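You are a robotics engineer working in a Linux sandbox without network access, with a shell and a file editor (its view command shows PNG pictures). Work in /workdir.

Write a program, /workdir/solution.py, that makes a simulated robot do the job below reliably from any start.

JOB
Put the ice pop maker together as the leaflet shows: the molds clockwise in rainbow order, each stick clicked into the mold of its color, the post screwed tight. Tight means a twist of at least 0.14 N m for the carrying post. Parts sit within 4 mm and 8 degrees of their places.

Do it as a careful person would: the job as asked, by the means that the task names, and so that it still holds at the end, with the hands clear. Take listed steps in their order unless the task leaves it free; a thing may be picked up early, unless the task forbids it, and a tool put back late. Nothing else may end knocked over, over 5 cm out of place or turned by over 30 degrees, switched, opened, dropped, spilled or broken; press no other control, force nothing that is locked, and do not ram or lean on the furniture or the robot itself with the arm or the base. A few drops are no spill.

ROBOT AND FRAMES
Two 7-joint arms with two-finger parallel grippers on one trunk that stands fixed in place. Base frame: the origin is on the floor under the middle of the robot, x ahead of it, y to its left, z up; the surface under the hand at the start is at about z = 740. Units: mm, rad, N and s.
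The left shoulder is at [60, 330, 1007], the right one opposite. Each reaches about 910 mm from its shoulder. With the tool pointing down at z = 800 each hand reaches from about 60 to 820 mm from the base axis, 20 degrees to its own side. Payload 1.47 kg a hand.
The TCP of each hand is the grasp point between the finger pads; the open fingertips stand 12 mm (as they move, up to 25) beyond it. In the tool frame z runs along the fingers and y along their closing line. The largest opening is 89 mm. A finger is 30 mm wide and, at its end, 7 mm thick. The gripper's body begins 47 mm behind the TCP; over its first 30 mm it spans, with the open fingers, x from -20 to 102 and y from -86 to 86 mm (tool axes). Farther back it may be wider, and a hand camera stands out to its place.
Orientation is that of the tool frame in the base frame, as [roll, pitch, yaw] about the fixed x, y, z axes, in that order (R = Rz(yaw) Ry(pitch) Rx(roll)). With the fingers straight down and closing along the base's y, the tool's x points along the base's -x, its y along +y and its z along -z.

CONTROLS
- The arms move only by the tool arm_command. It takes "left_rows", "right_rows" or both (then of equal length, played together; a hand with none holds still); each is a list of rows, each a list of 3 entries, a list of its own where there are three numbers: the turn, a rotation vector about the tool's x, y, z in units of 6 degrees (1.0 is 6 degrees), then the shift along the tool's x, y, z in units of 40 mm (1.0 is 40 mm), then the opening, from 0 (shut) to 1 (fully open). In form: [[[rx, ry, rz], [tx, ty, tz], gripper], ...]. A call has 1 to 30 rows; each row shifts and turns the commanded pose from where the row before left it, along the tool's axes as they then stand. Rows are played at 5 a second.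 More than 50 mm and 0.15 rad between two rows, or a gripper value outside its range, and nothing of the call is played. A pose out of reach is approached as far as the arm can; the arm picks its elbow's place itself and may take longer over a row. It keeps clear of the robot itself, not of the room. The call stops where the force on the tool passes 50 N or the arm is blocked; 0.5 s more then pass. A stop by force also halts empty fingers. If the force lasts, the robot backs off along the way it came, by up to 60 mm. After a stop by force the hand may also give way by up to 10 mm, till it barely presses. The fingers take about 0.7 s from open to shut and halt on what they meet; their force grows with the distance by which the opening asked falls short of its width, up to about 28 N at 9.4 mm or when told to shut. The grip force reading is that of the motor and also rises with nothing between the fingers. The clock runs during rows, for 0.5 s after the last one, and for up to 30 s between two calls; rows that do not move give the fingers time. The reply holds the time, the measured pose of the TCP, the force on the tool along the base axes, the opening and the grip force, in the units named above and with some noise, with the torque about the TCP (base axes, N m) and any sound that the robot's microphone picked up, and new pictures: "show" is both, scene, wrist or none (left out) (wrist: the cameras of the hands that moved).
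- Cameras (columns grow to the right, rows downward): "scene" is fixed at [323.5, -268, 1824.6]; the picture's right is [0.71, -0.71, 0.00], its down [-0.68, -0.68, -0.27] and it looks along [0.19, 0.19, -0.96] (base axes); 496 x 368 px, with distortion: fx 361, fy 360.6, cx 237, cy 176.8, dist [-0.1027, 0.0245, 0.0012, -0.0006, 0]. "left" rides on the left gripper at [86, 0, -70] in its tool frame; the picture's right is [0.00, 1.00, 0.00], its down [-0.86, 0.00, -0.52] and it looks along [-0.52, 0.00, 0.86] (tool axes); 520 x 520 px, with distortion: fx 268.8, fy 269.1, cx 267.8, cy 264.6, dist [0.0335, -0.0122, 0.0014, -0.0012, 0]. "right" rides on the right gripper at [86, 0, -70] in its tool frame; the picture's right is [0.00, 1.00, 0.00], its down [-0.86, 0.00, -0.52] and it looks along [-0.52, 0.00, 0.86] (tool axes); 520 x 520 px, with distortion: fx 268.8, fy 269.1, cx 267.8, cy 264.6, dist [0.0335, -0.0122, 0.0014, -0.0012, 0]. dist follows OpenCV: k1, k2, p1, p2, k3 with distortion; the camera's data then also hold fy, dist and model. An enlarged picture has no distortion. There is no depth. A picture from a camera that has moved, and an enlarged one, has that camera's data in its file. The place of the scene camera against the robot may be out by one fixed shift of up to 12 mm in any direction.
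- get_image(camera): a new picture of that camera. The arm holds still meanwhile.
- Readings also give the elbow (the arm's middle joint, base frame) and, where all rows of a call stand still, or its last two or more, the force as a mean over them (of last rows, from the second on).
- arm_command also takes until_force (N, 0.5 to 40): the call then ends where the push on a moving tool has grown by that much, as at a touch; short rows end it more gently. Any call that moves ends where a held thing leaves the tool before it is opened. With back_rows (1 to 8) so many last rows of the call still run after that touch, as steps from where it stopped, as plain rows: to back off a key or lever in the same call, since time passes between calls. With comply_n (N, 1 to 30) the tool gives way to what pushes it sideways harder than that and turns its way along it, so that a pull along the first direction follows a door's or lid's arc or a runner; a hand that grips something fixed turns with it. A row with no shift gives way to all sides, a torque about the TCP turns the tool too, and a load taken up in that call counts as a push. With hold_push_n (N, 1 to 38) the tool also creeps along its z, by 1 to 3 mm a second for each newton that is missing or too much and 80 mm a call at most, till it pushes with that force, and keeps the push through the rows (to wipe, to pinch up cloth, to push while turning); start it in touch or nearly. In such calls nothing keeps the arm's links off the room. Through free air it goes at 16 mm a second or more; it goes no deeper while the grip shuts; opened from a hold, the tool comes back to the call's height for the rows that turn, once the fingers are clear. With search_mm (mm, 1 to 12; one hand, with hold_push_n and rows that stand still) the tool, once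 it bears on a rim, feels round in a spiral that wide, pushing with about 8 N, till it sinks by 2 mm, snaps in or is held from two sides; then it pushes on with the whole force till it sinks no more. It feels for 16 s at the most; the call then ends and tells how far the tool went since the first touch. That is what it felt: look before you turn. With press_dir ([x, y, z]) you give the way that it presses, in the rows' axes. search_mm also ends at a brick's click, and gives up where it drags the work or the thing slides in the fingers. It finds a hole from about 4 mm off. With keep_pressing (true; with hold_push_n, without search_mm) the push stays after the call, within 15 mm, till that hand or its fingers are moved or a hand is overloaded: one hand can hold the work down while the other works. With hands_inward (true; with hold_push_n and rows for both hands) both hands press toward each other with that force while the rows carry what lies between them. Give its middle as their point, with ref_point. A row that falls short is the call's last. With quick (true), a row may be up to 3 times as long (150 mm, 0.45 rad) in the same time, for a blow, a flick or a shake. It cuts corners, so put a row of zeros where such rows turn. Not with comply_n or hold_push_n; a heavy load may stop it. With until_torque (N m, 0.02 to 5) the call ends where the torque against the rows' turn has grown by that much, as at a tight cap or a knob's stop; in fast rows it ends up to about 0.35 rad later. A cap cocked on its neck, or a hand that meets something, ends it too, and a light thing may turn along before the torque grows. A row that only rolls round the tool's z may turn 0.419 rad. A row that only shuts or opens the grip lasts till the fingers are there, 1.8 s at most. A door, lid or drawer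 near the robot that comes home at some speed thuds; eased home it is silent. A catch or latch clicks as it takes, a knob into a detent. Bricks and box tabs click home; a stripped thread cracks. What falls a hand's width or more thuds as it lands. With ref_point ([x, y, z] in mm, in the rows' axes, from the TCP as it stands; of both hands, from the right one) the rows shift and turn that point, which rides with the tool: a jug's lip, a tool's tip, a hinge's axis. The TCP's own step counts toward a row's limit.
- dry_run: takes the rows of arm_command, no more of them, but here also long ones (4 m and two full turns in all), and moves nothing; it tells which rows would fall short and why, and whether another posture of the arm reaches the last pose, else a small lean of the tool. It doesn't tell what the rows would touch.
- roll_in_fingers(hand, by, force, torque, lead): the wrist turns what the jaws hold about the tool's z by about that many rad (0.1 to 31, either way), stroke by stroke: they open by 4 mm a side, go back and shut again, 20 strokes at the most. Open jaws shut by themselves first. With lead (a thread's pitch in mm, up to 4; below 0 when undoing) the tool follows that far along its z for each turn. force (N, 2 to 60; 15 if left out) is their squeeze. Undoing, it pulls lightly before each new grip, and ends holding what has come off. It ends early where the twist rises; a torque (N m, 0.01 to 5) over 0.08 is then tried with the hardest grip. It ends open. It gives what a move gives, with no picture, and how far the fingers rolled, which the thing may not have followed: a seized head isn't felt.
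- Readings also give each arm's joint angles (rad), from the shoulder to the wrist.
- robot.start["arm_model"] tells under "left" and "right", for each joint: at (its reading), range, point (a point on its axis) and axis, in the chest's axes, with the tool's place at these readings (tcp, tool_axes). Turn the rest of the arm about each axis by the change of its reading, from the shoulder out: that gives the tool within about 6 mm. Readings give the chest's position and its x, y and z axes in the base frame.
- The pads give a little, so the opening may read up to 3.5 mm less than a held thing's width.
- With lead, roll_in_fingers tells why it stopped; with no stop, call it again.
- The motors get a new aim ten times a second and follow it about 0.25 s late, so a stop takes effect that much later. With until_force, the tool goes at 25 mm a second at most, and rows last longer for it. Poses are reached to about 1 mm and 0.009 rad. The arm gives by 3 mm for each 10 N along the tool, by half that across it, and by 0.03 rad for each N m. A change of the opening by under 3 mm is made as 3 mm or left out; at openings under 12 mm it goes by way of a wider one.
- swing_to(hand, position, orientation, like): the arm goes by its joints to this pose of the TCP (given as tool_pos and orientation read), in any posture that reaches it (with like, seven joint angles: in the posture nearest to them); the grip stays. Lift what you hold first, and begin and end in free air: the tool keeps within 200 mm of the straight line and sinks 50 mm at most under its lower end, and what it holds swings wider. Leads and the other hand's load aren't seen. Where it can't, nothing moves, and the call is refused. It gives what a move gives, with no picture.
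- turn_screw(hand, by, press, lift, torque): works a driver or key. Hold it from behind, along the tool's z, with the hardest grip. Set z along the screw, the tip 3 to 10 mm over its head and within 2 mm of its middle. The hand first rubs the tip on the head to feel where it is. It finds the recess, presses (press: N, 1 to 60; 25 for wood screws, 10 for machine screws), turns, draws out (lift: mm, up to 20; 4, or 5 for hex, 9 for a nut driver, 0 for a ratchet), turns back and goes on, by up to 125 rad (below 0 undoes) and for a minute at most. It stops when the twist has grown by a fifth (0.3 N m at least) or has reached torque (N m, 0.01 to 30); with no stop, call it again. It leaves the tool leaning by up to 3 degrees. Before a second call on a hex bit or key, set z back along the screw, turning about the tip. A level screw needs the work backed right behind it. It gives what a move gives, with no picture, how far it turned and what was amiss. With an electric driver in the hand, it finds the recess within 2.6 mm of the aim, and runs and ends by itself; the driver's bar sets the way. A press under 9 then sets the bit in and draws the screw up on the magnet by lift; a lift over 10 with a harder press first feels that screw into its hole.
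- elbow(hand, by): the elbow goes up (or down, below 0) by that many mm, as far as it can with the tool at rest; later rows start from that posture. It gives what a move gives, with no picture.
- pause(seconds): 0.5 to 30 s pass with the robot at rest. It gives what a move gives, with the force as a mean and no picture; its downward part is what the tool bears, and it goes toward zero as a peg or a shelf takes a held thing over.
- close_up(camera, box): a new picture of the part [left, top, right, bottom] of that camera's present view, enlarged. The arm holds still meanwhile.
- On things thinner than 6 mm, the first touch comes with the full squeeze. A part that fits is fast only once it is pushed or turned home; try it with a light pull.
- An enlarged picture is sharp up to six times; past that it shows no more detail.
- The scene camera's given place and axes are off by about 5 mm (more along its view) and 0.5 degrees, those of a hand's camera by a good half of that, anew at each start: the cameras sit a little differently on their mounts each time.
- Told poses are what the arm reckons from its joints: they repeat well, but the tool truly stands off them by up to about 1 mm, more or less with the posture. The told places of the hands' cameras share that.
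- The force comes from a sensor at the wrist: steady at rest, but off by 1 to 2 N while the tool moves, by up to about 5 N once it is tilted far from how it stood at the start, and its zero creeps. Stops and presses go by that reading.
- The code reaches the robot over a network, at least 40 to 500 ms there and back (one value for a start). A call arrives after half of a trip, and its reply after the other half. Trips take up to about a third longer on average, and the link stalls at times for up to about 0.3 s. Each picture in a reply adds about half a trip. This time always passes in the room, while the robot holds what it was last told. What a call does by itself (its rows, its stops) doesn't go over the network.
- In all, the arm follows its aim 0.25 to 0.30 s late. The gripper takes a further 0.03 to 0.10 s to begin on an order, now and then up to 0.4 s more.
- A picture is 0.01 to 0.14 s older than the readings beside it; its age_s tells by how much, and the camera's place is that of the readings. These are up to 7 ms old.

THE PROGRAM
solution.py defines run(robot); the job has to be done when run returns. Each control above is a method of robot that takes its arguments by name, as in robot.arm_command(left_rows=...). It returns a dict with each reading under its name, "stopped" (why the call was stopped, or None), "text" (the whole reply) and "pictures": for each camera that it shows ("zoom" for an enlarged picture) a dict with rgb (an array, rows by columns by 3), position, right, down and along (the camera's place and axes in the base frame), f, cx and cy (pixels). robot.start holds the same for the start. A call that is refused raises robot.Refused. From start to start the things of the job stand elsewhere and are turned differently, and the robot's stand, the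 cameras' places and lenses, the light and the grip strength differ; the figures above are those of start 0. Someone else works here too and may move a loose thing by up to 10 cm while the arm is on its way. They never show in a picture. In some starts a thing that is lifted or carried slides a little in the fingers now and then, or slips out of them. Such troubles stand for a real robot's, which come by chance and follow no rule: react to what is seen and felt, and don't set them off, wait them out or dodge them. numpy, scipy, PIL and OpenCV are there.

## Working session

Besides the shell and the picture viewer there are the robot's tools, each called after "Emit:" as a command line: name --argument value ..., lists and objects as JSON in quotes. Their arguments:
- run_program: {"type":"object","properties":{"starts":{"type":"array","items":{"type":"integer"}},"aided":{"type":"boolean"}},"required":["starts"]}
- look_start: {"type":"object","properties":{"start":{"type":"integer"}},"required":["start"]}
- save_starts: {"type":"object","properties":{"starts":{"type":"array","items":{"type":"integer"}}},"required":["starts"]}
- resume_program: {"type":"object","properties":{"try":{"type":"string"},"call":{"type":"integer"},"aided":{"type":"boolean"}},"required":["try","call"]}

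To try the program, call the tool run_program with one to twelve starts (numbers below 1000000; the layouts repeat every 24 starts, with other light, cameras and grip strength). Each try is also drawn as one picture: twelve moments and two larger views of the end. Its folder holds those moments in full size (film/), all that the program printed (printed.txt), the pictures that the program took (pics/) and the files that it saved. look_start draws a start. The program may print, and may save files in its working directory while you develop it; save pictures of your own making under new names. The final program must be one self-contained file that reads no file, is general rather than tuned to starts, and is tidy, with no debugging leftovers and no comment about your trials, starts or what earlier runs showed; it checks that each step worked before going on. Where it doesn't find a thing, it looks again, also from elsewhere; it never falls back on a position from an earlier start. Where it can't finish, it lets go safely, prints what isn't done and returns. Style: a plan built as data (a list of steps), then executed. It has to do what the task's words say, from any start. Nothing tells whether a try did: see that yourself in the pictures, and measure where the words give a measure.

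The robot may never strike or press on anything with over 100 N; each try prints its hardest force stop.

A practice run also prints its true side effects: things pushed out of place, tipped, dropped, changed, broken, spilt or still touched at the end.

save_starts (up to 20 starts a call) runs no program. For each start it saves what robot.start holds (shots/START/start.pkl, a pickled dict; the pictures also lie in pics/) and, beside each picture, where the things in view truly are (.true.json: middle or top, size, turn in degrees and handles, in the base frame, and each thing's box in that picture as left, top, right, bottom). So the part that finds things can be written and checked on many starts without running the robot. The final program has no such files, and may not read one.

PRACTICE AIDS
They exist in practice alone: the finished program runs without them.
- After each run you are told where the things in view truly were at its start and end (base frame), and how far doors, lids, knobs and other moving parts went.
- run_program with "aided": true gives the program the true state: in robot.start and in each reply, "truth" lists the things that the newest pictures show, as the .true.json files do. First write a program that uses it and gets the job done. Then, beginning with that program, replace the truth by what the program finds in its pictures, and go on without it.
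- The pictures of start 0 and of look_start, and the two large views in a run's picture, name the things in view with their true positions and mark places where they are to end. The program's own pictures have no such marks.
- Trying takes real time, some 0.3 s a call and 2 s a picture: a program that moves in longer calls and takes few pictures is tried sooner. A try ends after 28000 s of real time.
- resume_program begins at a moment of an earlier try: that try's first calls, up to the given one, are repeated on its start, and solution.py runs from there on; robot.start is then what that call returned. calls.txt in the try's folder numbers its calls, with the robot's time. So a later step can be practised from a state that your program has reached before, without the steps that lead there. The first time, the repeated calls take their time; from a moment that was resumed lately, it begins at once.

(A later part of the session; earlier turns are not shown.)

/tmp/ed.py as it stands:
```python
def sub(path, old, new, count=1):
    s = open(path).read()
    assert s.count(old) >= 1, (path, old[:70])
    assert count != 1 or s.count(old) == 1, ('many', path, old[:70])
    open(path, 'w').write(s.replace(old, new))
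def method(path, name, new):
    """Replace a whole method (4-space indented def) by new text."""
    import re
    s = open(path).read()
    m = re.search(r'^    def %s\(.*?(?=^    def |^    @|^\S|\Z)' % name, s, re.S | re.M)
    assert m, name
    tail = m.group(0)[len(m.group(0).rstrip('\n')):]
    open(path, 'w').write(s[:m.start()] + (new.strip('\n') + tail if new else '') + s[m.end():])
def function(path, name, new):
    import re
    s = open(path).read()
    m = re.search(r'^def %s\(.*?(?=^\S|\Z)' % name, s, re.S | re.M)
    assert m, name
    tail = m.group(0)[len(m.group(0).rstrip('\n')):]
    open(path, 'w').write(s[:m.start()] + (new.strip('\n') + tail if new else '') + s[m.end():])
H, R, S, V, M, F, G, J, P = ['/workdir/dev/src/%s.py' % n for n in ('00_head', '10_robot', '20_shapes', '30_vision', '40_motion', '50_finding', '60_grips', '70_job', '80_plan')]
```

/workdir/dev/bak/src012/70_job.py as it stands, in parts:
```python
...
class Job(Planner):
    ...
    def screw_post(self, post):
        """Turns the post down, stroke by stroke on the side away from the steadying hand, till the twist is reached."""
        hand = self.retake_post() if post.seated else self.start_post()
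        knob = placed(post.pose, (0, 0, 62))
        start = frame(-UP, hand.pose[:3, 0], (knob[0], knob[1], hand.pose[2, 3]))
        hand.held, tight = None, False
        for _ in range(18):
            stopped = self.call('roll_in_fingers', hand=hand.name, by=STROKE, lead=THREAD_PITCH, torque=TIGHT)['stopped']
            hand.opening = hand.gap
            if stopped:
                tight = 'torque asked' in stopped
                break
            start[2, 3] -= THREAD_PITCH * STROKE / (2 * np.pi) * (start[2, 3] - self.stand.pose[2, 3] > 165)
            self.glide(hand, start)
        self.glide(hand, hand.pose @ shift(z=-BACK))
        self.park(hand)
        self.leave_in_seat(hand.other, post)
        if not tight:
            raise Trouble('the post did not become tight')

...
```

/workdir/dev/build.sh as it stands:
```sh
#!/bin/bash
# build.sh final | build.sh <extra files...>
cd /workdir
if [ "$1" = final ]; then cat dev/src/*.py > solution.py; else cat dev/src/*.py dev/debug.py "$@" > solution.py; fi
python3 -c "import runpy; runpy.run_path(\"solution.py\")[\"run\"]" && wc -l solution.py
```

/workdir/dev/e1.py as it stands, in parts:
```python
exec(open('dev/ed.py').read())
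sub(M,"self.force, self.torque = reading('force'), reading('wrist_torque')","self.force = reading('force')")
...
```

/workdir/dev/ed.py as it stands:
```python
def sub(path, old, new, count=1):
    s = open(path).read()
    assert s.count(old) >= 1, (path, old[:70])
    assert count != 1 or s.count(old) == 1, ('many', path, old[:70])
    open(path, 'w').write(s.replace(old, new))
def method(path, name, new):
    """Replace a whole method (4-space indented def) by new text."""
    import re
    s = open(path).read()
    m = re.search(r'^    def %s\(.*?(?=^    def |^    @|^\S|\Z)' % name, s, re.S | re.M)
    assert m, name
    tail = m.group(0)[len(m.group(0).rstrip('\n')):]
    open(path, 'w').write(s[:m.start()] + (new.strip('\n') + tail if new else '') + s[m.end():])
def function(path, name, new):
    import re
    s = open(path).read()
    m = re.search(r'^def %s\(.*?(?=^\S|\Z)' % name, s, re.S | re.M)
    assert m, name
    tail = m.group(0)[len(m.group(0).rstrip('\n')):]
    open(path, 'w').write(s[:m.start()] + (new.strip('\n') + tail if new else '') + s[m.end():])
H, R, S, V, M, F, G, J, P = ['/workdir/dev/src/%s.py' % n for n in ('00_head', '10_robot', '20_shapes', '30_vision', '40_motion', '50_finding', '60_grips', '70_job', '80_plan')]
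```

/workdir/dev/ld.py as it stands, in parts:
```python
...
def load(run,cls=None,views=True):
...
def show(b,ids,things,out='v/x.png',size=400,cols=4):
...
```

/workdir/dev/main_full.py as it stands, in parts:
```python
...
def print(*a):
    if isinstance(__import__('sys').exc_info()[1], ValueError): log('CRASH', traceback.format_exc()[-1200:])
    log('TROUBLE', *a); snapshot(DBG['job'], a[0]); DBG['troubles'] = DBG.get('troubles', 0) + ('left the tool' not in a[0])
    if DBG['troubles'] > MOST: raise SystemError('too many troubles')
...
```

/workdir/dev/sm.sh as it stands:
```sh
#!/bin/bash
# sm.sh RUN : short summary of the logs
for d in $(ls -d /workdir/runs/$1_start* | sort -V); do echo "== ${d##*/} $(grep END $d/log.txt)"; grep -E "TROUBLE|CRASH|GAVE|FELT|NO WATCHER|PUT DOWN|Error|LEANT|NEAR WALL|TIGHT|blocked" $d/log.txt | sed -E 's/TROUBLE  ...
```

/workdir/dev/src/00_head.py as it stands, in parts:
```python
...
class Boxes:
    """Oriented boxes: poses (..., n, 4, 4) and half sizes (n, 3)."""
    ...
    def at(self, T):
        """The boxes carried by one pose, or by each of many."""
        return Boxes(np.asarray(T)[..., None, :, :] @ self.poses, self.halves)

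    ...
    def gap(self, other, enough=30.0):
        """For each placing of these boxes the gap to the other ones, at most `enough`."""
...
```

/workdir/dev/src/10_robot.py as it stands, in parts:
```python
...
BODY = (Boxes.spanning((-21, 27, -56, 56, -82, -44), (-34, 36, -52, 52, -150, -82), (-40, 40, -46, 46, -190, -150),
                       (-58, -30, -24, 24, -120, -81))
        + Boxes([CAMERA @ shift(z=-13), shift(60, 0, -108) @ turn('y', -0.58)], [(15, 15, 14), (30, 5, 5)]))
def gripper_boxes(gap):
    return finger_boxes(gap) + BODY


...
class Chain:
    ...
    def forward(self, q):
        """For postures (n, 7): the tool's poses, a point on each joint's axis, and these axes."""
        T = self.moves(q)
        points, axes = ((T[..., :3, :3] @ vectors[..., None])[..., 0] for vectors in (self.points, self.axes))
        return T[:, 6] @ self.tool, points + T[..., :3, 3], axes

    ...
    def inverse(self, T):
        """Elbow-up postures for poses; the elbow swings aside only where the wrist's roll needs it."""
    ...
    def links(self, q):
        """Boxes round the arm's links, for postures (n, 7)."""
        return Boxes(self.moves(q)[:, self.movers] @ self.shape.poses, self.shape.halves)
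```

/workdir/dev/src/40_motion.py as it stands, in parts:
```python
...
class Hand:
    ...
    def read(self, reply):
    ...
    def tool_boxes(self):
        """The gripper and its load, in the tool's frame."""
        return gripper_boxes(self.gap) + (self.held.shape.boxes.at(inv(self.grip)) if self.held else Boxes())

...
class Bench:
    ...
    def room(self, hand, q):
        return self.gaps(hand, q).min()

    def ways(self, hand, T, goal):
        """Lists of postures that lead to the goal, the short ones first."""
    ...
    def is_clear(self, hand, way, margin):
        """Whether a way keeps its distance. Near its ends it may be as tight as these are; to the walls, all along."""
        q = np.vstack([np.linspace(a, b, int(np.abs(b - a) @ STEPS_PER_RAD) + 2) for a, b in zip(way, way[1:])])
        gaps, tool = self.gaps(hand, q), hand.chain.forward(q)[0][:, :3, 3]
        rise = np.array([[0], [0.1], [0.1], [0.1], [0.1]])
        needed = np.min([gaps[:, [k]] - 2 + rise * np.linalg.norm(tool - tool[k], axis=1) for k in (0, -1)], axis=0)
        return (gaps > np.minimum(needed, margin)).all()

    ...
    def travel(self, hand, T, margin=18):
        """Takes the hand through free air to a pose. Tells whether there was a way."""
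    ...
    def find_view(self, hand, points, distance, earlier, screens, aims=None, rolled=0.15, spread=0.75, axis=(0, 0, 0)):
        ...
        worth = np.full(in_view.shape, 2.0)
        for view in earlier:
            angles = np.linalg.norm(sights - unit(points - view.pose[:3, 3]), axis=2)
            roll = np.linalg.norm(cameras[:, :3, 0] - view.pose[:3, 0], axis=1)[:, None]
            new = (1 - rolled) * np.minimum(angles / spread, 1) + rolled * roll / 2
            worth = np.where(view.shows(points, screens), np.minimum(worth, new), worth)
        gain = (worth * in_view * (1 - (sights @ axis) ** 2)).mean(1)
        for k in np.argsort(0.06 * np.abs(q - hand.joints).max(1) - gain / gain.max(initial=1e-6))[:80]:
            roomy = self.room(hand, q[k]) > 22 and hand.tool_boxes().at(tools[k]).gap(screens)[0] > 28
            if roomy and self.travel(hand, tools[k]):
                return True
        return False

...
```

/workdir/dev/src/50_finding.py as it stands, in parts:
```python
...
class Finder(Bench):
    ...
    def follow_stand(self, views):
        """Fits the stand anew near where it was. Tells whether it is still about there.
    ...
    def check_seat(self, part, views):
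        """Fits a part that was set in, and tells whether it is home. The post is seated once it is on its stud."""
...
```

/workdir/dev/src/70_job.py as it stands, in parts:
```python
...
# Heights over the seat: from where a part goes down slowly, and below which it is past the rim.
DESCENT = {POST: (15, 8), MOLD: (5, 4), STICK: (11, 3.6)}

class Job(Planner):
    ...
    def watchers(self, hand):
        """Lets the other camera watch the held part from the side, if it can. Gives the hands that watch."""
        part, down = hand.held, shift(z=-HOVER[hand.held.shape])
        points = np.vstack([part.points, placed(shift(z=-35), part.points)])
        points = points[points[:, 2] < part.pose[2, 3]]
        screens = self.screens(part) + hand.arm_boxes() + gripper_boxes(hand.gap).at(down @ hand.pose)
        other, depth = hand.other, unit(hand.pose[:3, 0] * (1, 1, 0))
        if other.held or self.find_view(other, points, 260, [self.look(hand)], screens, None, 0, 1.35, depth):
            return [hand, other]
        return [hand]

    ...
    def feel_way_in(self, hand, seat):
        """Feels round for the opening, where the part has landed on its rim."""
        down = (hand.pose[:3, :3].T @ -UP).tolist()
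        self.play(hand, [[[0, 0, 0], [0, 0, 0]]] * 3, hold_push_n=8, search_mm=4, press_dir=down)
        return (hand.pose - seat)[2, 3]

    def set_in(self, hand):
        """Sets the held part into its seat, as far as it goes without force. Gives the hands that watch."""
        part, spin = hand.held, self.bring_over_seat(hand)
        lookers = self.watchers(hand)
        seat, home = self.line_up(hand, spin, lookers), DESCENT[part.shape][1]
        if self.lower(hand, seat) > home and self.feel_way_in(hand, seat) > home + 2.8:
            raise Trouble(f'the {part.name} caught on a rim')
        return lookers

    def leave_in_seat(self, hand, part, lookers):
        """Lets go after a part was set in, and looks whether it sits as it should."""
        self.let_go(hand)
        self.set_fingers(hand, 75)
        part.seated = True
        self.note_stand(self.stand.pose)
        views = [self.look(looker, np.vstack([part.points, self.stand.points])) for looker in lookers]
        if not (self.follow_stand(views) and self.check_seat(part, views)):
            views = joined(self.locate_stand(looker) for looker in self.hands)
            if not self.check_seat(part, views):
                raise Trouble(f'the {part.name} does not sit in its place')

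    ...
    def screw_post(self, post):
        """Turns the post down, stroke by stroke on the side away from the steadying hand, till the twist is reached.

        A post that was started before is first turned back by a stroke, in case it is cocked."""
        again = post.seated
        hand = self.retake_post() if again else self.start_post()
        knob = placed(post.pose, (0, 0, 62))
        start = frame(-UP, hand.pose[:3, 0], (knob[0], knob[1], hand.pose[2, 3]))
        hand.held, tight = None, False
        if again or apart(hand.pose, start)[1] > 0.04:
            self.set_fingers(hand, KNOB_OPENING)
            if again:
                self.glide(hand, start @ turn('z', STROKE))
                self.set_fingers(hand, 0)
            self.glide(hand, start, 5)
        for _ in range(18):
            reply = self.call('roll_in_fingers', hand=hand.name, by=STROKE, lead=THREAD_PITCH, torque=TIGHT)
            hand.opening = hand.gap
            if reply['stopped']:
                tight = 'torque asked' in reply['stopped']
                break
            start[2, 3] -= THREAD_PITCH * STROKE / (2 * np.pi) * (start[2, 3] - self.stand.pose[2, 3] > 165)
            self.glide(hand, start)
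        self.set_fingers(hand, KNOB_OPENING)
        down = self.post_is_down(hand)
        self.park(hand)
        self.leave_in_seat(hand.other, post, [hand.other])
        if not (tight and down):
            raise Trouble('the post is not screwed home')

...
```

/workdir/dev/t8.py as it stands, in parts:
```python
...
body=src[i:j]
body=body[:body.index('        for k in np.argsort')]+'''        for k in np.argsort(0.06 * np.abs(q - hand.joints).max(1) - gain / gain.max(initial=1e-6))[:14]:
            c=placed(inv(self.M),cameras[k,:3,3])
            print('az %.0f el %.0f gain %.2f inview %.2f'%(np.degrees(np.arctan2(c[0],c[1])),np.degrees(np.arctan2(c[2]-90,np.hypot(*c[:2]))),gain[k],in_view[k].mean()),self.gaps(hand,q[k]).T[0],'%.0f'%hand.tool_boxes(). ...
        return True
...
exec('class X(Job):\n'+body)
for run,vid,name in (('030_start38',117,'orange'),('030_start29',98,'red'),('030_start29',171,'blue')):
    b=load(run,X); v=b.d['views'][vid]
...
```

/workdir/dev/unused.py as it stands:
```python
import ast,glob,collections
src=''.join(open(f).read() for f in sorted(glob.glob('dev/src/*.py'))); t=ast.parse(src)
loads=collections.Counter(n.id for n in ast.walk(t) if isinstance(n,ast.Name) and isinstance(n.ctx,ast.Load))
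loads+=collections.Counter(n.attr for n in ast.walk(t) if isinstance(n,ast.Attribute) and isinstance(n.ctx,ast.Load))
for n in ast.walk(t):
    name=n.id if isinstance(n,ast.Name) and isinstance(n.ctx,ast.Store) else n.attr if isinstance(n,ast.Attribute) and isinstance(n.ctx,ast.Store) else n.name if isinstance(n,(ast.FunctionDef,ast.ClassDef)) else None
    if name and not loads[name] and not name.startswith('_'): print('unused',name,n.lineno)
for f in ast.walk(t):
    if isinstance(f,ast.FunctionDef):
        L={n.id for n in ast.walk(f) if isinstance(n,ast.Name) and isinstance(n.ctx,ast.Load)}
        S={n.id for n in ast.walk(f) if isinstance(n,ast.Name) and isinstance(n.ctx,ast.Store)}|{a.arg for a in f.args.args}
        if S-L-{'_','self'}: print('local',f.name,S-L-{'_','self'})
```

```bash
cd /workdir && python3 - <<'EOF'
exec(open('dev/ed.py').read())
sub(J,"gripper_boxes(hand.gap).at(down @ hand.pose)","BODY.at(down @ hand.pose)")
s=open('dev/t8.py').read()
s=s.replace("[:14]:","[:80]:").replace("            print('az","            if self.room(hand,q[k])>22 and hand.tool_boxes().at(tools[k]).gap(screens)[0]>28 and (n:=n+1)<4: print(self.can(hand,tools[k]),'az").replace("+'''        for k","+'''        n=0\n        for k")
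s=s.replace("for run,vid","X.can=lambda s,h,T: any(s.is_clear(h,w,18) for w in s.ways(h,T,h.chain.inverse(T)[0][0]))\nfor run,vid")
s=s.replace("171,'blue'))","171,'blue'),('030_start29',114,'orange'),('030_start32',102,'red'),('030_start32',195,'blue'),('030_start38',174,'blue'))")
open('dev/t8.py','w').write(s)
EOF
python3 dev/t8.py
```

```text
030_start38 orange
False az 90 el 25 gain 1.36 inview 0.77 [30.  30.  30.  30.  22.9] 30 [ 1.2  0.1  0.   2.3 -1.2  1.3 -2.6]
True az -0 el 25 gain 0.34 inview 0.85 [30. 30. 30. 30. 30.] 30 [-0.3  0.3  0.   2.4  1.5  1.4 -1.9]
True az -0 el 25 gain 0.34 inview 0.85 [30. 30. 30. 30. 30.] 30 [-0.3  0.6  0.   1.9  1.3  1.7 -2.6]
030_start29 red
True az 85 el 26 gain 1.53 inview 0.77 [30. 30. 30. 30. 30.] 30 [0.  0.9 0.  1.  1.  1.8 2.8]
True az 130 el 26 gain 1.21 inview 0.88 [30.  30.  30.  24.1 30. ] 30 [ 0.5 -0.1  0.   2.3  0.8  0.4  2.5]
True az 39 el 25 gain 0.97 inview 0.88 [30. 30. 30. 30. 30.] 30 [ 0.   1.   0.   1.   1.1  1.7 -1. ]
030_start29 blue
True az -69 el 25 gain 1.44 inview 0.80 [30. 30. 30. 30. 30.] 30 [-0.3  0.   0.   2.5  1.4  1.3  2.7]
True az -24 el 46 gain 0.95 inview 0.72 [30. 30. 30. 30. 30.] 30 [-0.2 -0.   0.   2.4  1.3  1.1 -1.7]
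True az -24 el 25 gain 0.64 inview 0.88 [30. 30. 30. 30. 30.] 30 [-0.2 -0.1  0.   2.5  1.4  1.  -1. ]
030_start29 orange
True az 57 el 25 gain 1.19 inview 0.77 [30.  30.  30.  25.4 30. ] 30 [ 0.2 -0.2  0.   2.5  1.3  0.8  2.5]
True az 57 el 25 gain 1.19 inview 0.77 [30. 30. 30. 30. 30.] 30 [ 0.  -0.   0.   2.6  1.7  1.1  2.7]
True az 103 el 47 gain 0.53 inview 0.27 [30. 30. 30. 30. 30.] 30 [ 1.1 -0.1  0.   2.5 -1.6  0.9  2.3]
030_start32 red
True az 88 el 25 gain 1.54 inview 0.77 [30. 30. 30. 30. 30.] 30 [-0.2 -0.2  0.   2.7  1.4  1.1 -1. ]
True az 88 el 25 gain 1.54 inview 0.77 [30. 30. 30. 30. 30.] 30 [-0.4  0.2  0.   2.4  1.4  1.4 -2. ]
True az 88 el 25 gain 1.54 inview 0.77 [30. 30. 30. 30. 30.] 30 [-0.2  0.7  0.   1.5  0.8  1.8  2.6]
030_start32 blue
True az -66 el 25 gain 1.33 inview 0.77 [30.  30.  30.  25.3 30. ] 30 [ 1.  -0.3  0.   2.7 -1.6  0.5 -2.6]
True az -22 el 46 gain 0.89 inview 0.69 [30. 30. 30. 30. 30.] 30 [ 0.4 -0.2  0.   2.6  1.6  0.7 -1.6]
True az 24 el 26 gain 0.64 inview 0.88 [30. 30. 30. 30. 30.] 30 [ 0.   1.1  0.   1.   1.1  1.9 -1.9]
030_start38 blue
True az -81 el 25 gain 1.52 inview 0.80 [30. 30. 30. 30. 30.] 30 [-0.1  0.1  0.   2.4  1.6  1.1  2.7]
True az -37 el 25 gain 0.85 inview 0.88 [30. 30. 30. 30. 30.] 30 [ 0.   0.   0.   2.4  1.6  0.9 -1. ]
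True az -37 el 46 gain 0.84 inview 0.60 [30. 30. 30. 30. 30.] 30 [ 0.   0.   0.   2.3  1.4  1.  -1.6]
```

```bash
cd /workdir && grep -h -B3 -A2 "blocked" runs/028_start35/log.txt | cut -c1-220; grep -l "blocked" runs/0[12]*/log.txt runs/03*/log.txt; cat > dev/t8.py <<'EOF'
exec(open('dev/ld.py').read())
for p in sorted(glob.glob('runs/028_*/data.pkl')+glob.glob('runs/030_*/data.pkl')):
    b=load(p.split('/')[1]); best=[]
    for n,t,c,ql,qr,rows in b.d['trace']:
        if c!='arm_command': continue
        A=b.left.chain.links(ql); B=b.right.chain.links(qr); Bb=Boxes(B.poses[0],B.halves); Ab=Boxes(A.poses[0],A.halves)
        tl=BODY.at(b.left.chain.forward(ql)[0][0]); tr=BODY.at(b.right.chain.forward(qr)[0][0])
        best.append((round(min(A.gap(Bb+tr,80)[0],B.gap(tl,80)[0])),n))
    print(p[5:16],sorted(best)[:4])
EOF
python3 dev/t8.py
```

```text
[1050 #569] mold at [-0.3  1.1  0. ] [-0.  -0.  -0.1] err [0.7 0.2 0. ] tilt 0/0
[1058 #572] stopped arm_command stopped in row 9 (right hand): touch
[1058 #572] lowered 3.6 [-0.6 -0.3  0.6]
[1068 #579] stopped arm_command stopped in row 4 (right hand): the arm was blocked; the commanded pose is now the measured one
[1072 #584] TROUBLE click the blue stick into its mold: the blue stick did not click
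[1082 #590] stand True [173] [-0.5 -1.   0. ] [ 0.  0. -0.] err [-0.7 -0.1  0. ] tilt 0/0
runs/012_start23/log.txt
runs/019_start16/log.txt
runs/019_start19/log.txt
runs/019_start20/log.txt
runs/028_start35/log.txt
028_start29 [(31, 279), (31, 280), (32, 278), (37, 182)]
028_start31 [(22, 100), (23, 103), (23, 111), (23, 115)]
028_start32 [(48, 560), (48, 561), (48, 562), (49, 267)]
028_start34 [(39, 582), (39, 586), (39, 587), (39, 588)]
028_start35 [(8, 186), (8, 187), (11, 185), (41, 133)]
028_start37 [(35, 135), (35, 139), (35, 143), (36, 127)]
028_start38 [(80, 2), (80, 3), (80, 4), (80, 5)]
028_start41 [(28, 147), (28, 148), (31, 146), (31, 176)]
030_start29 [(34, 205), (35, 204), (35, 206), (40, 116)]
030_start32 [(49, 150), (49, 151), (50, 114), (50, 149)]
030_start34 [(34, 192), (34, 193), (36, 515), (36, 517)]
030_start38 [(3, 271), (3, 272), (6, 270), (36, 337)]
```

```bash
cd /workdir && python3 - <<'EOF'
exec(open('dev/ed.py').read())
sub(J,"BODY.at(down @ hand.pose)","hand.arm_boxes(BODY).at(down)")
sub(J,"STICK: (11, 3.6)}","STICK: (11, 3.3)}")
sub(J,"self.feel_way_in(hand, seat) > home + 2.8","self.feel_way_in(hand, seat) > home + 3")
method(M,'arm_boxes','''
    def arm_boxes(self, gripper=None):
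        links = self.chain.links(self.joints)
        return Boxes(links.poses[0], links.halves) + (gripper or gripper_boxes(self.gap)).at(self.pose)
''')
sub(M,"""            roomy = self.room(hand, q[k]) > 22 and hand.tool_boxes().at(tools[k]).gap(screens)[0] > 28
            if roomy and self.travel(hand, tools[k]):
""","""            arm = hand.tool_boxes().at(tools[[k]]) + hand.chain.links(q[k])
            if self.room(hand, q[k]) > 22 and arm.gap(screens)[0] > 28 and self.travel(hand, tools[k]):
""")
s=open('dev/t8.py').read()
EOF
grep -n -A12 "def watchers" dev/src/70_job.py; awk 'length>120' dev/src/*.py; python3 dev/unused.py; dev/build.sh dev/main_full.py; cp -r dev/src dev/bak/src031
```

```text
189:    def watchers(self, hand):
190-        """Lets the other camera watch the held part from the side, if it can. Gives the hands that watch."""
191-        part, down = hand.held, shift(z=-HOVER[hand.held.shape])
192-        points = np.vstack([part.points, placed(shift(z=-35), part.points)])
193-        points = points[points[:, 2] < part.pose[2, 3]]
194-        screens = self.screens(part) + hand.arm_boxes() + hand.arm_boxes(BODY).at(down)
195-        other, depth = hand.other, unit(hand.pose[:3, 0] * (1, 1, 0))
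196-        if other.held or self.find_view(other, points, 260, [self.look(hand)], screens, None, 0, 1.35, depth):
197-            return [hand, other]
198-        return [hand]
199-
200-    def line_up(self, hand, spin, lookers):
201-        """Lines the held part up over its seat, and gives the tool's pose for the seat."""
unused run 1937
2078 solution.py
```

Emit:
run_program --starts '[35,50,54,57,60,63]' --aided true

```text
start 35: the program ran to its end; ended at 1057 s after 584 calls; force stops 0; side effects: none; picture: runs/031_start35/film.png
truly, at the start (base frame, mm): ice pop stand middle [538.0, 52.0, 757.0], turned -168.0 degrees; red mold middle [749.0, 105.0, 761.0], turned -74.0 degrees; orange mold middle [488.0, 196.0, 761.0], turned -162.0 degrees; yellow mold middle [571.0, 487.0, 752.0], turned 9.0 degrees; green mold middle [713.0, 322.0, 789.0], turned 137.0 degrees; blue mold middle [602.0, 325.0, 789.0], turned -106.0 degrees; red stick middle [516.0, -223.0, 765.0], turned -156.0 degrees; orange stick middle [757.0, -322.0, 760.0], turned 18.0 degrees; yellow stick middle [500.0, -310.0, 760.0], turned -10.0 degrees; green stick middle [520.0, -114.0, 763.0], turned -157.0 degrees; blue stick middle [638.0, -194.0, 765.0], turned -155.0 degrees; carrying post middle [536.0, 331.0, 759.0], turned 158.0 degrees; mold board middle [638.0, 307.0, 750.0], turned -90.0 degrees; stick board middle [638.0, -203.0, 774.0], turned -90.0 degrees
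truly, at the end (base frame, mm): ice pop stand middle [512.0, 52.0, 757.0], turned 177.0 degrees; red mold middle [566.0, 32.0, 788.0], turned -111.0 degrees; orange mold middle [508.0, -6.0, 788.0], turned 177.0 degrees; yellow mold middle [454.0, 37.0, 788.0], turned 105.0 degrees; green mold middle [478.0, 102.0, 788.0], turned -147.0 degrees; blue mold middle [549.0, 98.0, 788.0], turned -39.0 degrees; red stick middle [566.0, 32.0, 823.0], turned -110.0 degrees; orange stick middle [508.0, -6.0, 823.0], turned -3.0 degrees; yellow stick middle [454.0, 37.0, 823.0], turned -76.0 degrees; green stick middle [478.0, 102.0, 823.0], turned -147.0 degrees; blue stick middle [549.0, 98.0, 823.0], turned 141.0 degrees; carrying post middle [512.0, 52.0, 834.0], turned 101.0 degrees

start 50: the program ran to its end; ended at 1166 s after 608 calls; force stops 0; side effects: none; picture: runs/031_start50/film.png
truly, at the start (base frame, mm): ice pop stand middle [613.0, -42.0, 757.0], turned -90.0 degrees; red mold middle [602.0, 175.0, 789.0], turned -37.0 degrees; orange mold middle [481.0, 22.0, 780.0], turned 19.0 degrees; yellow mold middle [619.0, 383.0, 752.0], turned -174.0 degrees; green mold middle [636.0, 231.0, 789.0], turned -1.0 degrees; blue mold middle [487.0, 203.0, 752.0], turned 106.0 degrees; red stick middle [508.0, -381.0, 761.0], turned 39.0 degrees; orange stick middle [635.0, -267.0, 765.0], turned -36.0 degrees; yellow stick middle [506.0, -289.0, 757.0], turned -53.0 degrees; green stick middle [702.0, -167.0, 757.0], turned -164.0 degrees; blue stick middle [764.0, -343.0, 757.0], turned 2.0 degrees; carrying post middle [712.0, 230.0, 763.0], turned -103.0 degrees; mold board middle [638.0, 207.0, 750.0], turned -90.0 degrees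; stick board middle [635.0, -297.0, 774.0], turned -90.0 degrees
truly, at the end (base frame, mm): ice pop stand middle [469.0, -93.0, 757.0], turned -59.0 degrees; red mold middle [519.0, -63.0, 788.0], turned -60.0 degrees; orange mold middle [514.0, -132.0, 788.0], turned 50.0 degrees; yellow mold middle [446.0, -147.0, 788.0], turned -23.0 degrees; green mold middle [410.0, -87.0, 788.0], turned 85.0 degrees; blue mold middle [457.0, -34.0, 788.0], turned 13.0 degrees; red stick middle [519.0, -63.0, 823.0], turned 121.0 degrees; orange stick middle [514.0, -132.0, 823.0], turned 50.0 degrees; yellow stick middle [446.0, -147.0, 823.0], turned -25.0 degrees; green stick middle [410.0, -87.0, 823.0], turned -94.0 degrees; blue stick middle [457.0, -34.0, 823.0], turned -167.0 degrees; carrying post middle [469.0, -93.0, 834.0], turned -80.0 degrees; stick board middle [634.0, -297.0, 774.0], turned -90.0 degrees

start 54: the program ran to its end; ended at 1196 s after 546 calls; force stops 0; side effects: none; picture: runs/031_start54/film.png
truly, at the start (base frame, mm): ice pop stand middle [528.0, -35.0, 757.0], turned -84.0 degrees; red mold middle [638.0, 260.0, 789.0], turned -104.0 degrees; orange mold middle [590.0, 203.0, 789.0], turned 88.0 degrees; yellow mold middle [573.0, 313.0, 789.0], turned 131.0 degrees; green mold middle [727.0, 134.0, 764.0], turned -96.0 degrees; blue mold middle [538.0, 207.0, 789.0], turned -2.0 degrees; red stick middle [461.0, -337.0, 757.0], turned 63.0 degrees; orange stick middle [588.0, -389.0, 765.0], turned 145.0 degrees; yellow stick middle [538.0, -303.0, 803.0], turned -90.0 degrees; green stick middle [593.0, -198.0, 765.0], turned 147.0 degrees; blue stick middle [461.0, -238.0, 761.0], turned 168.0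 degrees; carrying post middle [693.0, 300.0, 758.0], turned 140.0 degrees; stick board middle [588.0, -303.0, 774.0], turned -90.0 degrees; mold board middle [588.0, 207.0, 750.0], turned -90.0 degrees
truly, at the end (base frame, mm): ice pop stand middle [528.0, -36.0, 757.0], turned -56.0 degrees; red mold middle [576.0, -3.0, 788.0], turned -56.0 degrees; orange mold middle [574.0, -72.0, 788.0], turned 52.0 degrees; yellow mold middle [508.0, -93.0, 788.0], turned -19.0 degrees; green mold middle [469.0, -34.0, 788.0], turned 89.0 degrees; blue mold middle [510.0, 20.0, 788.0], turned -164.0 degrees; red stick middle [576.0, -3.0, 823.0], turned 124.0 degrees; orange stick middle [574.0, -72.0, 823.0], turned 52.0 degrees; yellow stick middle [508.0, -93.0, 823.0], turned 160.0 degrees; green stick middle [469.0, -34.0, 823.0], turned -90.0 degrees; blue stick middle [510.0, 20.0, 823.0], turned -164.0 degrees; carrying post middle [528.0, -36.0, 834.0], turned 169.0 degrees; stick board middle [588.0, -303.0, 774.0], turned -90.0 degrees; mold board middle [588.0, 207.0, 750.0], turned -90.0 degrees

start 57: the program ran to its end; ended at 1188 s after 655 calls; force stops 0; side effects: none; picture: runs/031_start57/film.png
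truly, at the start (base frame, mm): ice pop stand middle [636.0, -101.0, 757.0], turned 159.0 degrees; red mold middle [485.0, 153.0, 761.0], turned -178.0 degrees; orange mold middle [599.0, 114.0, 789.0], turned -133.0 degrees; yellow mold middle [488.0, 280.0, 752.0], turned -100.0 degrees; green mold middle [544.0, 55.0, 789.0], turned 166.0 degrees; blue mold middle [783.0, 119.0, 752.0], turned 89.0 degrees; red stick middle [536.0, -438.0, 765.0], turned 31.0 degrees; orange stick middle [645.0, -469.0, 765.0], turned -139.0 degrees; yellow stick middle [516.0, -339.0, 757.0], turned -104.0 degrees; green stick middle [732.0, -293.0, 765.0], turned 173.0 degrees; blue stick middle [646.0, -311.0, 765.0], turned -5.0 degrees; carrying post middle [727.0, 46.0, 759.0], turned 17.0 degrees; stick board middle [638.0, -353.0, 774.0], turned -90.0 degrees; mold board middle [638.0, 157.0, 750.0], turned -90.0 degrees
truly, at the end (base frame, mm): ice pop stand middle [471.0, -100.0, 757.0], turned 159.0 degrees; red mold middle [521.0, -67.0, 788.0], turned -57.0 degrees; orange mold middle [517.0, -139.0, 788.0], turned -129.0 degrees; yellow mold middle [449.0, -155.0, 788.0], turned -21.0 degrees; green mold middle [412.0, -97.0, 788.0], turned -93.0 degrees; blue mold middle [456.0, -44.0, 788.0], turned -165.0 degrees; red stick middle [521.0, -67.0, 823.0], turned 123.0 degrees; orange stick middle [517.0, -139.0, 823.0], turned 51.0 degrees; yellow stick middle [449.0, -155.0, 823.0], turned -21.0 degrees; green stick middle [412.0, -97.0, 823.0], turned -92.0 degrees; blue stick middle [456.0, -44.0, 823.0], turned -163.0 degrees; carrying post middle [471.0, -100.0, 834.0], turned -148.0 degrees; stick board middle [638.0, -353.0, 774.0], turned -90.0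 degrees

start 60: the program ran to its end; ended at 1118 s after 601 calls; force stops 0; side effects: none; picture: runs/031_start60/film.png
truly, at the start (base frame, mm): ice pop stand middle [584.0, 44.0, 757.0], turned 92.0 degrees; red mold middle [806.0, 346.0, 752.0], turned -100.0 degrees; orange mold middle [558.0, 236.0, 789.0], turned -146.0 degrees; yellow mold middle [649.0, 202.0, 789.0], turned -162.0 degrees; green mold middle [735.0, 196.0, 789.0], turned 14.0 degrees; blue mold middle [664.0, 292.0, 789.0], turned 150.0 degrees; red stick middle [502.0, -306.0, 757.0], turned 48.0 degrees; orange stick middle [749.0, -224.0, 764.0], turned 117.0 degrees; yellow stick middle [544.0, -177.0, 765.0], turned -180.0 degrees; green stick middle [642.0, -171.0, 765.0], turned -8.0 degrees; blue stick middle [636.0, -296.0, 785.0], turned -93.0 degrees; carrying post middle [679.0, 361.0, 763.0], turned 127.0 degrees; stick board middle [638.0, -203.0, 774.0], turned -90.0 degrees; mold board middle [638.0, 307.0, 750.0], turned -90.0 degrees
truly, at the end (base frame, mm): ice pop stand middle [509.0, 48.0, 757.0], turned 93.0 degrees; red mold middle [558.0, 16.0, 788.0], turned -123.0 degrees; orange mold middle [494.0, -8.0, 788.0], turned -15.0 degrees; yellow mold middle [449.0, 44.0, 788.0], turned 92.0 degrees; green mold middle [488.0, 103.0, 788.0], turned -159.0 degrees; blue mold middle [554.0, 87.0, 788.0], turned -51.0 degrees; red stick middle [558.0, 16.0, 823.0], turned 56.0 degrees; orange stick middle [494.0, -8.0, 823.0], turned -16.0 degrees; yellow stick middle [449.0, 44.0, 823.0], turned -88.0 degrees; green stick middle [488.0, 103.0, 823.0], turned -158.0 degrees; blue stick middle [554.0, 87.0, 823.0], turned 129.0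 degrees; carrying post middle [509.0, 48.0, 834.0], turned 145.0 degrees

start 63: the program ran to its end; ended at 1240 s after 583 calls; force stops 0; side effects: none; picture: runs/031_start63/film.png
truly, at the start (base frame, mm): ice pop stand middle [651.0, 62.0, 757.0], turned 177.0 degrees; red mold middle [684.0, 358.0, 789.0], turned 152.0 degrees; orange mold middle [475.0, 424.0, 752.0], turned 89.0 degrees; yellow mold middle [794.0, 341.0, 753.0], turned 123.0 degrees; green mold middle [643.0, 485.0, 752.0], turned 17.0 degrees; blue mold middle [602.0, 233.0, 789.0], turned 144.0 degrees; red stick middle [504.0, -270.0, 757.0], turned 7.0 degrees; orange stick middle [765.0, -269.0, 761.0], turned -31.0 degrees; yellow stick middle [588.0, -203.0, 803.0], turned -90.0 degrees; green stick middle [551.0, -113.0, 765.0], turned -31.0 degrees; blue stick middle [639.0, -267.0, 765.0], turned -28.0 degrees; carrying post middle [745.0, 248.0, 759.0], turned 109.0 degrees; mold board middle [638.0, 307.0, 750.0], turned -90.0 degrees; stick board middle [638.0, -203.0, 774.0], turned -90.0 degrees
truly, at the end (base frame, mm): ice pop stand middle [490.0, 63.0, 757.0], turned 162.0 degrees; red mold middle [537.0, 29.0, 788.0], turned 54.0 degrees; orange mold middle [472.0, 5.0, 788.0], turned 162.0 degrees; yellow mold middle [430.0, 63.0, 788.0], turned -90.0 degrees; green mold middle [470.0, 119.0, 788.0], turned 18.0 degrees; blue mold middle [536.0, 97.0, 788.0], turned 126.0 degrees; red stick middle [537.0, 29.0, 823.0], turned 55.0 degrees; orange stick middle [472.0, 5.0, 823.0], turned -17.0 degrees; yellow stick middle [430.0, 63.0, 823.0], turned 89.0 degrees; green stick middle [470.0, 119.0, 823.0], turned -161.0 degrees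; blue stick middle [536.0, 97.0, 823.0], turned 127.0 degrees; carrying post middle [490.0, 63.0, 834.0], turned -79.0 degrees
```

```bash
cd /workdir; dev/sm.sh 031 150; grep -c "heard: snap" runs/031_*/log.txt; grep -h heard runs/031_*/log.txt | grep -v "snap \[" | head; python3 dev/ev7.py 031; cat > dev/armgap.py <<'EOF'
exec(open('dev/ld.py').read())
for p in sorted(glob.glob(f'runs/{sys.argv[1]}_*/data.pkl')):
    b=load(p.split('/')[1]); best=[]
    for n,t,c,ql,qr,rows in b.d['trace']:
        A=b.left.chain.links(ql); B=b.right.chain.links(qr); Bb=Boxes(B.poses[0],B.halves)
        tl=BODY.at(b.left.chain.forward(ql)[0][0]); tr=BODY.at(b.right.chain.forward(qr)[0][0])
        best.append((round(min(A.gap(Bb+tr,80)[0],B.gap(tl,80)[0])),n,c[:4]))
    print(p[5:16],sorted(best)[:4])
EOF
python3 dev/armgap.py 031
```

```text
== 031_start35 [1057 #584] END 11 cpu 162 MB 315
[ 933 #508] blue stick: the blue stick is not where it was
== 031_start50 [1166 #608] END 11 cpu 177 MB 300
[ 213 #90] post: the stand is not where it was
[ 429 #170] red mold: the stand is not where it was
== 031_start54 [1196 #546] END 11 cpu 164 MB 300
== 031_start57 [1188 #655] END 11 cpu 174 MB 303
[ 496 #226] yellow mold: the yellow mold has slid in the fingers
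[ 776 #383] FELT -1.0 [0.2 0.5 8.1] [-6.1  1.6  4.1] [-0.3  0.8  0.4] time: 775.7
[ 806 #406] orange stick: the orange stick slipped out of the right hand
[ 834 #420] orange stick: the orange stick is not where it was
== 031_start60 [1118 #601] END 11 cpu 170 MB 300
[ 186 #88] post: the stand is not where it was
== 031_start63 [1240 #583] END 11 cpu 169 MB 313
[ 817 #352] FELT 2.3 [-1.1 -1.4  8.3] [ 0.1 -0.5  1.5] [ 0.1  0.5 -0.1] time: 817.3
[1006 #457] green stick: SLIP
runs/031_start35/log.txt:5
runs/031_start50/log.txt:5
runs/031_start54/log.txt:5
runs/031_start57/log.txt:5
runs/031_start60/log.txt:5
runs/031_start63/log.txt:5
azimuth 0 70 n 9 elev 27 score 0.68 mean [0.1 0.1 0.5] sd [0.5 0.8 1.1] max [1.3 1.6 2.2] lowered 2.0 sd 1.2
azimuth 70 110 n 18 elev 25 score 0.68 mean [-0.  -0.3  0.8] sd [0.5 0.4 0.4] max [1.  0.9 1.4] lowered 2.1 sd 0.5
azimuth 110 150 n 3 elev 32 score 0.67 mean [ 0.3 -0.5  0.5] sd [0.6 0.7 0.9] max [1.1 1.1 1.5] lowered 1.8 sd 0.8
[78.1 25.1  0.6  0.7 -0.4  1.4  3.5] ('031_start57', 'red')
[54.3 46.1  0.6  0.2  0.8  2.2  3.8] ('031_start63', 'red')
031_start35 [(29, 92, 'swin'), (29, 93, 'clos'), (29, 94, 'clos'), (32, 96, 'arm_')]
031_start50 [(50, 140, 'roll'), (51, 128, 'roll'), (51, 132, 'roll'), (51, 133, 'arm_')]
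031_start54 [(31, 177, 'arm_'), (32, 176, 'arm_'), (33, 175, 'arm_'), (34, 116, 'arm_')]
031_start57 [(33, 160, 'arm_'), (33, 161, 'arm_'), (36, 159, 'arm_'), (40, 99, 'roll')]
031_start60 [(32, 215, 'arm_'), (32, 216, 'arm_'), (37, 214, 'arm_'), (44, 127, 'arm_')]
031_start63 [(33, 197, 'arm_'), (33, 198, 'arm_'), (35, 196, 'arm_'), (40, 99, 'arm_')]
```

```bash
cd /workdir && for r in 50 60; do grep -B4 -A3 "stand is not where" runs/031_start$r/log.txt | cut -c1-150; echo; done; grep -B3 -A6 FELT runs/031_start57/log.txt | cut -c1-150
```

```text
[ 186 #74] grip left [26, 27] gap 14.0 score  0.55 moved [ 0.6 -0.1 -0.9] [ 0.8 -0.2  0.2] err [-1.  -0.3  1.2] tilt 47/47
[ 199 #82] grip right [28, 29] gap 31.7 score  0.76 moved [-0.  -0.8 -0.8] [ 0.4  0.1 -0.4] err [-0.2 -0.3 -0.6] tilt 47/47
[ 208 #86] stand True [30] [0.1 0.3 0. ] [0. 0. 0.] err [-0.5 -0.1  0. ] tilt 0/0
[ 211 #87] hold left w50 play7 cost1.7 z27 lean36 [-0.5 -0.3 -0.8]
[ 213 #90] TROUBLE screw the post tight: the stand is not where it was
[ 221 #94] stand False [32] [0. 0. 0.] [ 0.  0. -0.] err [79.5 22.9  0. ] tilt 0/0
[ 221 #95] find_stand ['0.76 [ 389.4 -124.7]']
[ 226 #97] stand True [33, 34] [-0.5  0.3  0. ] [ 0.   0.  -0.1] err [-0.6  0.9  0. ] tilt 0/0
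--
[ 403 #152] seat post True [43] 0.74 [-0.5  0.1  2.6] [ 0.4 -0.2  0. ] err [13.5 -2.3  0. ] tilt 0/0
[ 409 #157] located red mold err [-0.6  0.5 -0. ] tilt 0/0 ['44:0.78', '45:0.75']
[ 409 #157] pick red mold left w46 play7 cost0.1 z30 lean10 tilt 10
[ 429 #170] stand False [49, 50] [0. 0. 0.] [ 0.  0. -0.] err [13.5 -2.3  0. ] tilt 0/0
[ 429 #170] TROUBLE put the red mold in its pocket: the stand is not where it was
[ 437 #174] stand False [51] [0. 0. 0.] [ 0.  0. -0.] err [13.5 -2.3  0. ] tilt 0/0
[ 437 #175] find_stand ['0.75 [469.3 -91.5]']
[ 441 #177] stand True [52, 53] [-0.1  0.1  0. ] [ 0.   0.  -0.1] err [0.4 0.7 0. ] tilt 0/0

[ 158 #72] grip left [26, 27] gap 13.7 score  0.57 moved [ 0.1 -0.3 -0.2] [-0.5 -0.   0.2] err [ 0.7  0.2 -0.5] tilt 54/54
[ 172 #80] grip right [28, 29] gap 31.4 score  0.70 moved [-0.3 -0.2 -0.3] [ 0.1 -0.1 -0.1] err [ 0.8  0.2 -1.1] tilt 54/54
[ 181 #84] stand True [30] [-0.3  0.3  0. ] [0. 0. 0.] err [ 0.6 -0.2  0. ] tilt 0/0
[ 184 #85] hold left w50 play7 cost1.3 z27 lean36 [ 0.2 -0.5 -0.8]
[ 186 #88] TROUBLE screw the post tight: the stand is not where it was
[ 192 #92] stand False [32] [ 0. -0.  0.] [ 0.  0. -0.] err [-74.4 -18.2   0. ] tilt 0/0
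[ 192 #93] find_stand ['0.84 [586.   62.6]']
[ 195 #95] stand True [33, 34] [ 0.  -0.1  0. ] [ 0.  0. -0.] err [0.9 0.6 0. ] tilt 0/0

[ 749 #379] mold at [-0.9  0.9 -0.1] [-0.   0.  -0.4] err [-0.6  0.3 -0.1] tilt 0/0
[ 758 #382] stopped arm_command stopped in row 8 (left hand): touch
[ 758 #382] lowered 3.5 [ 0.2 -0.2  1. ]
[ 776 #383] FELT -1.0 [0.2 0.5 8.1] [-6.1  1.6  4.1] [-0.3  0.8  0.4] time: 775.7
[ 780 #387] heard: snap [-1.3  3.5 24. ]
[ 786 #394] stand True [116, 117] [0.1 0.5 0. ] [ 0.  0. -0.] err [ 0.2 -0.   0. ] tilt 0/0
[ 786 #394] seat red stick True [116, 117] 0.74 [-0.8  0.9 -0.2] [0.2 0.4 0.1] err [-0.4 -0.8 -0.5] tilt 0/0
[ 793 #399] located orange stick err [-1.9 -0.4  0.5] tilt 90/90 ['118:0.82', '119:0.73']
[ 793 #399] pick orange stick right w14 play7 cost1.6 z-34 lean105 tilt 15
[ 806 #406] stopped arm_command stopped in row 5 (right hand): the held thing left the tool; the commanded pose is now the measured one
```

```bash
cd /workdir && sed -n '/#97\]/,/#157\]/p' runs/031_start50/log.txt | cut -c1-150; cat > dev/t8.py <<'EOF'
exec(open('dev/ld.py').read())
b=load('031_start50')
for i in range(38,46):
    v=b.d['views'][i]; t=v['truth'] or {}
    print(i,v['call'],v['hand'],t.get('ice pop stand',{}).get('centre'),t.get('carrying post',{}).get('centre'),v['things']['stand'][:2,3])
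show(b,[41,42,43],[b.stand],size=420,cols=3)
EOF
python3 dev/t8.py
```

```text
[ 226 #97] stand True [33, 34] [-0.5  0.3  0. ] [ 0.   0.  -0.1] err [-0.6  0.9  0. ] tilt 0/0
[ 226 #97] hold left w50 play7 cost0.2 z27 lean0 [ 0.  0. -1.]
[ 246 #110] stand True [37] [-0.9 -1.   0. ] [ 0.   0.  -0.1] err [-1.7  0.2  0. ] tilt 0/0
[ 246 #110] slid left stand w50 play7 cost0.2 z27 lean0 [13.9 83.7  0. ] [ 0.   0.  -0.2]
[ 248 #112] stand True [38] [0.2 0.5 0. ] [0. 0. 0.] err [-1.1  0.3  0. ] tilt 0/0
[ 251 #113] hold left w50 play7 cost2.2 z27 lean48 [ 0.7 -0.1 -0.7]
[ 261 #122] stand True [41, 42] [-0.1  1.3 -0.1] [-0.   0.1 -0. ] err [-0.  1.  0.] tilt 0/0
[ 261 #122] grip right [41, 42] gap 31.7 score  0.74 moved [0.  0.1 0.1] [ 0.5 -0.1 -0. ] err [0.3 0.9 0.4] tilt 1/0
[ 268 #125] stopped arm_command stopped in row 10 (right hand): touch
[ 268 #125] lowered 6.1 [0.4 0.6 0. ]
[ 388 #142] stopped roll_in_fingers the twist at the wrist rose to the torque asked for
[ 395 #146] stopped arm_command stopped in row 14 (right hand): touch
[ 396 #147] post down True 0.3 err [ 0.3  0.8 -0.4] tilt 0/0
[ 403 #152] stand True [43] [ 9.  10.2  0. ] [ 0.   0.  -0.1] err [13.5 -2.3  0. ] tilt 0/0
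[ 403 #152] seat post True [43] 0.74 [-0.5  0.1  2.6] [ 0.4 -0.2  0. ] err [13.5 -2.3  0. ] tilt 0/0
[ 409 #157] located red mold err [-0.6  0.5 -0. ] tilt 0/0 ['44:0.78', '45:0.75']
38 112 left [470.0, -93.0, 757.0] [471.0, -325.0, 935.0] [468.3 -92.8]
39 116 left [470.0, -93.0, 757.0] [471.0, -325.0, 935.0] [468.9 -92.7]
40 118 left [470.0, -93.0, 757.0] [471.0, -325.0, 935.0] [468.9 -92.7]
41 121 right [470.0, -93.0, 757.0] [469.0, -92.0, 879.0] [468.9 -92.7]
42 122 left [470.0, -93.0, 757.0] [469.0, -93.0, 879.0] [468.9 -92.7]
43 152 left [469.0, -92.0, 757.0] [469.0, -92.0, 834.0] [469.1 -91.9]
44 155 left [469.0, -92.0, 757.0] [469.0, -92.0, 834.0] [482.5 -94.3]
45 157 left [469.0, -92.0, 757.0] [469.0, -92.0, 834.0] [482.5 -94.3]
```

View /workdir/v/x.png

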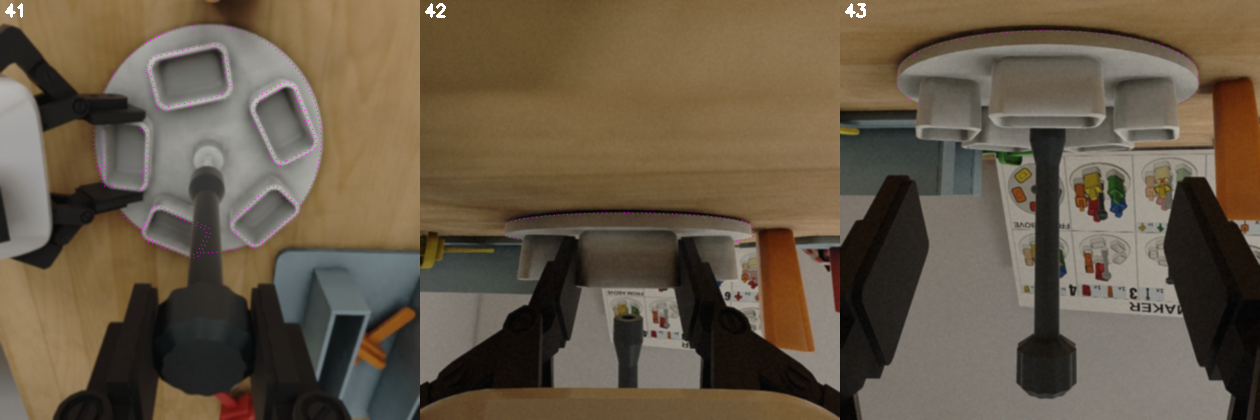

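```bash
cd /workdir && python3 - <<'EOF'
exec(open('dev/ed.py').read())
sub(J,"""    def leave_in_seat(self, hand, part, lookers):
        \"\"\"Lets go after a part was set in, and looks whether it sits as it should.\"\"\"
""","""    def leave_in_seat(self, hand, part, lookers=()):
        \"\"\"Lets go and looks whether the part sits as it should, first with the cameras that already see it well.\"\"\"
""")
sub(J,"if not (self.follow_stand(views) and self.check_seat(part, views)):","if not (views and self.follow_stand(views) and self.check_seat(part, views)):")
sub(J,"self.leave_in_seat(hand.other, post, [hand.other])","self.leave_in_seat(hand.other, post)")
EOF
awk 'length>120' dev/src/*.py; dev/build.sh dev/main_full.py
```

```text
2078 solution.py
```

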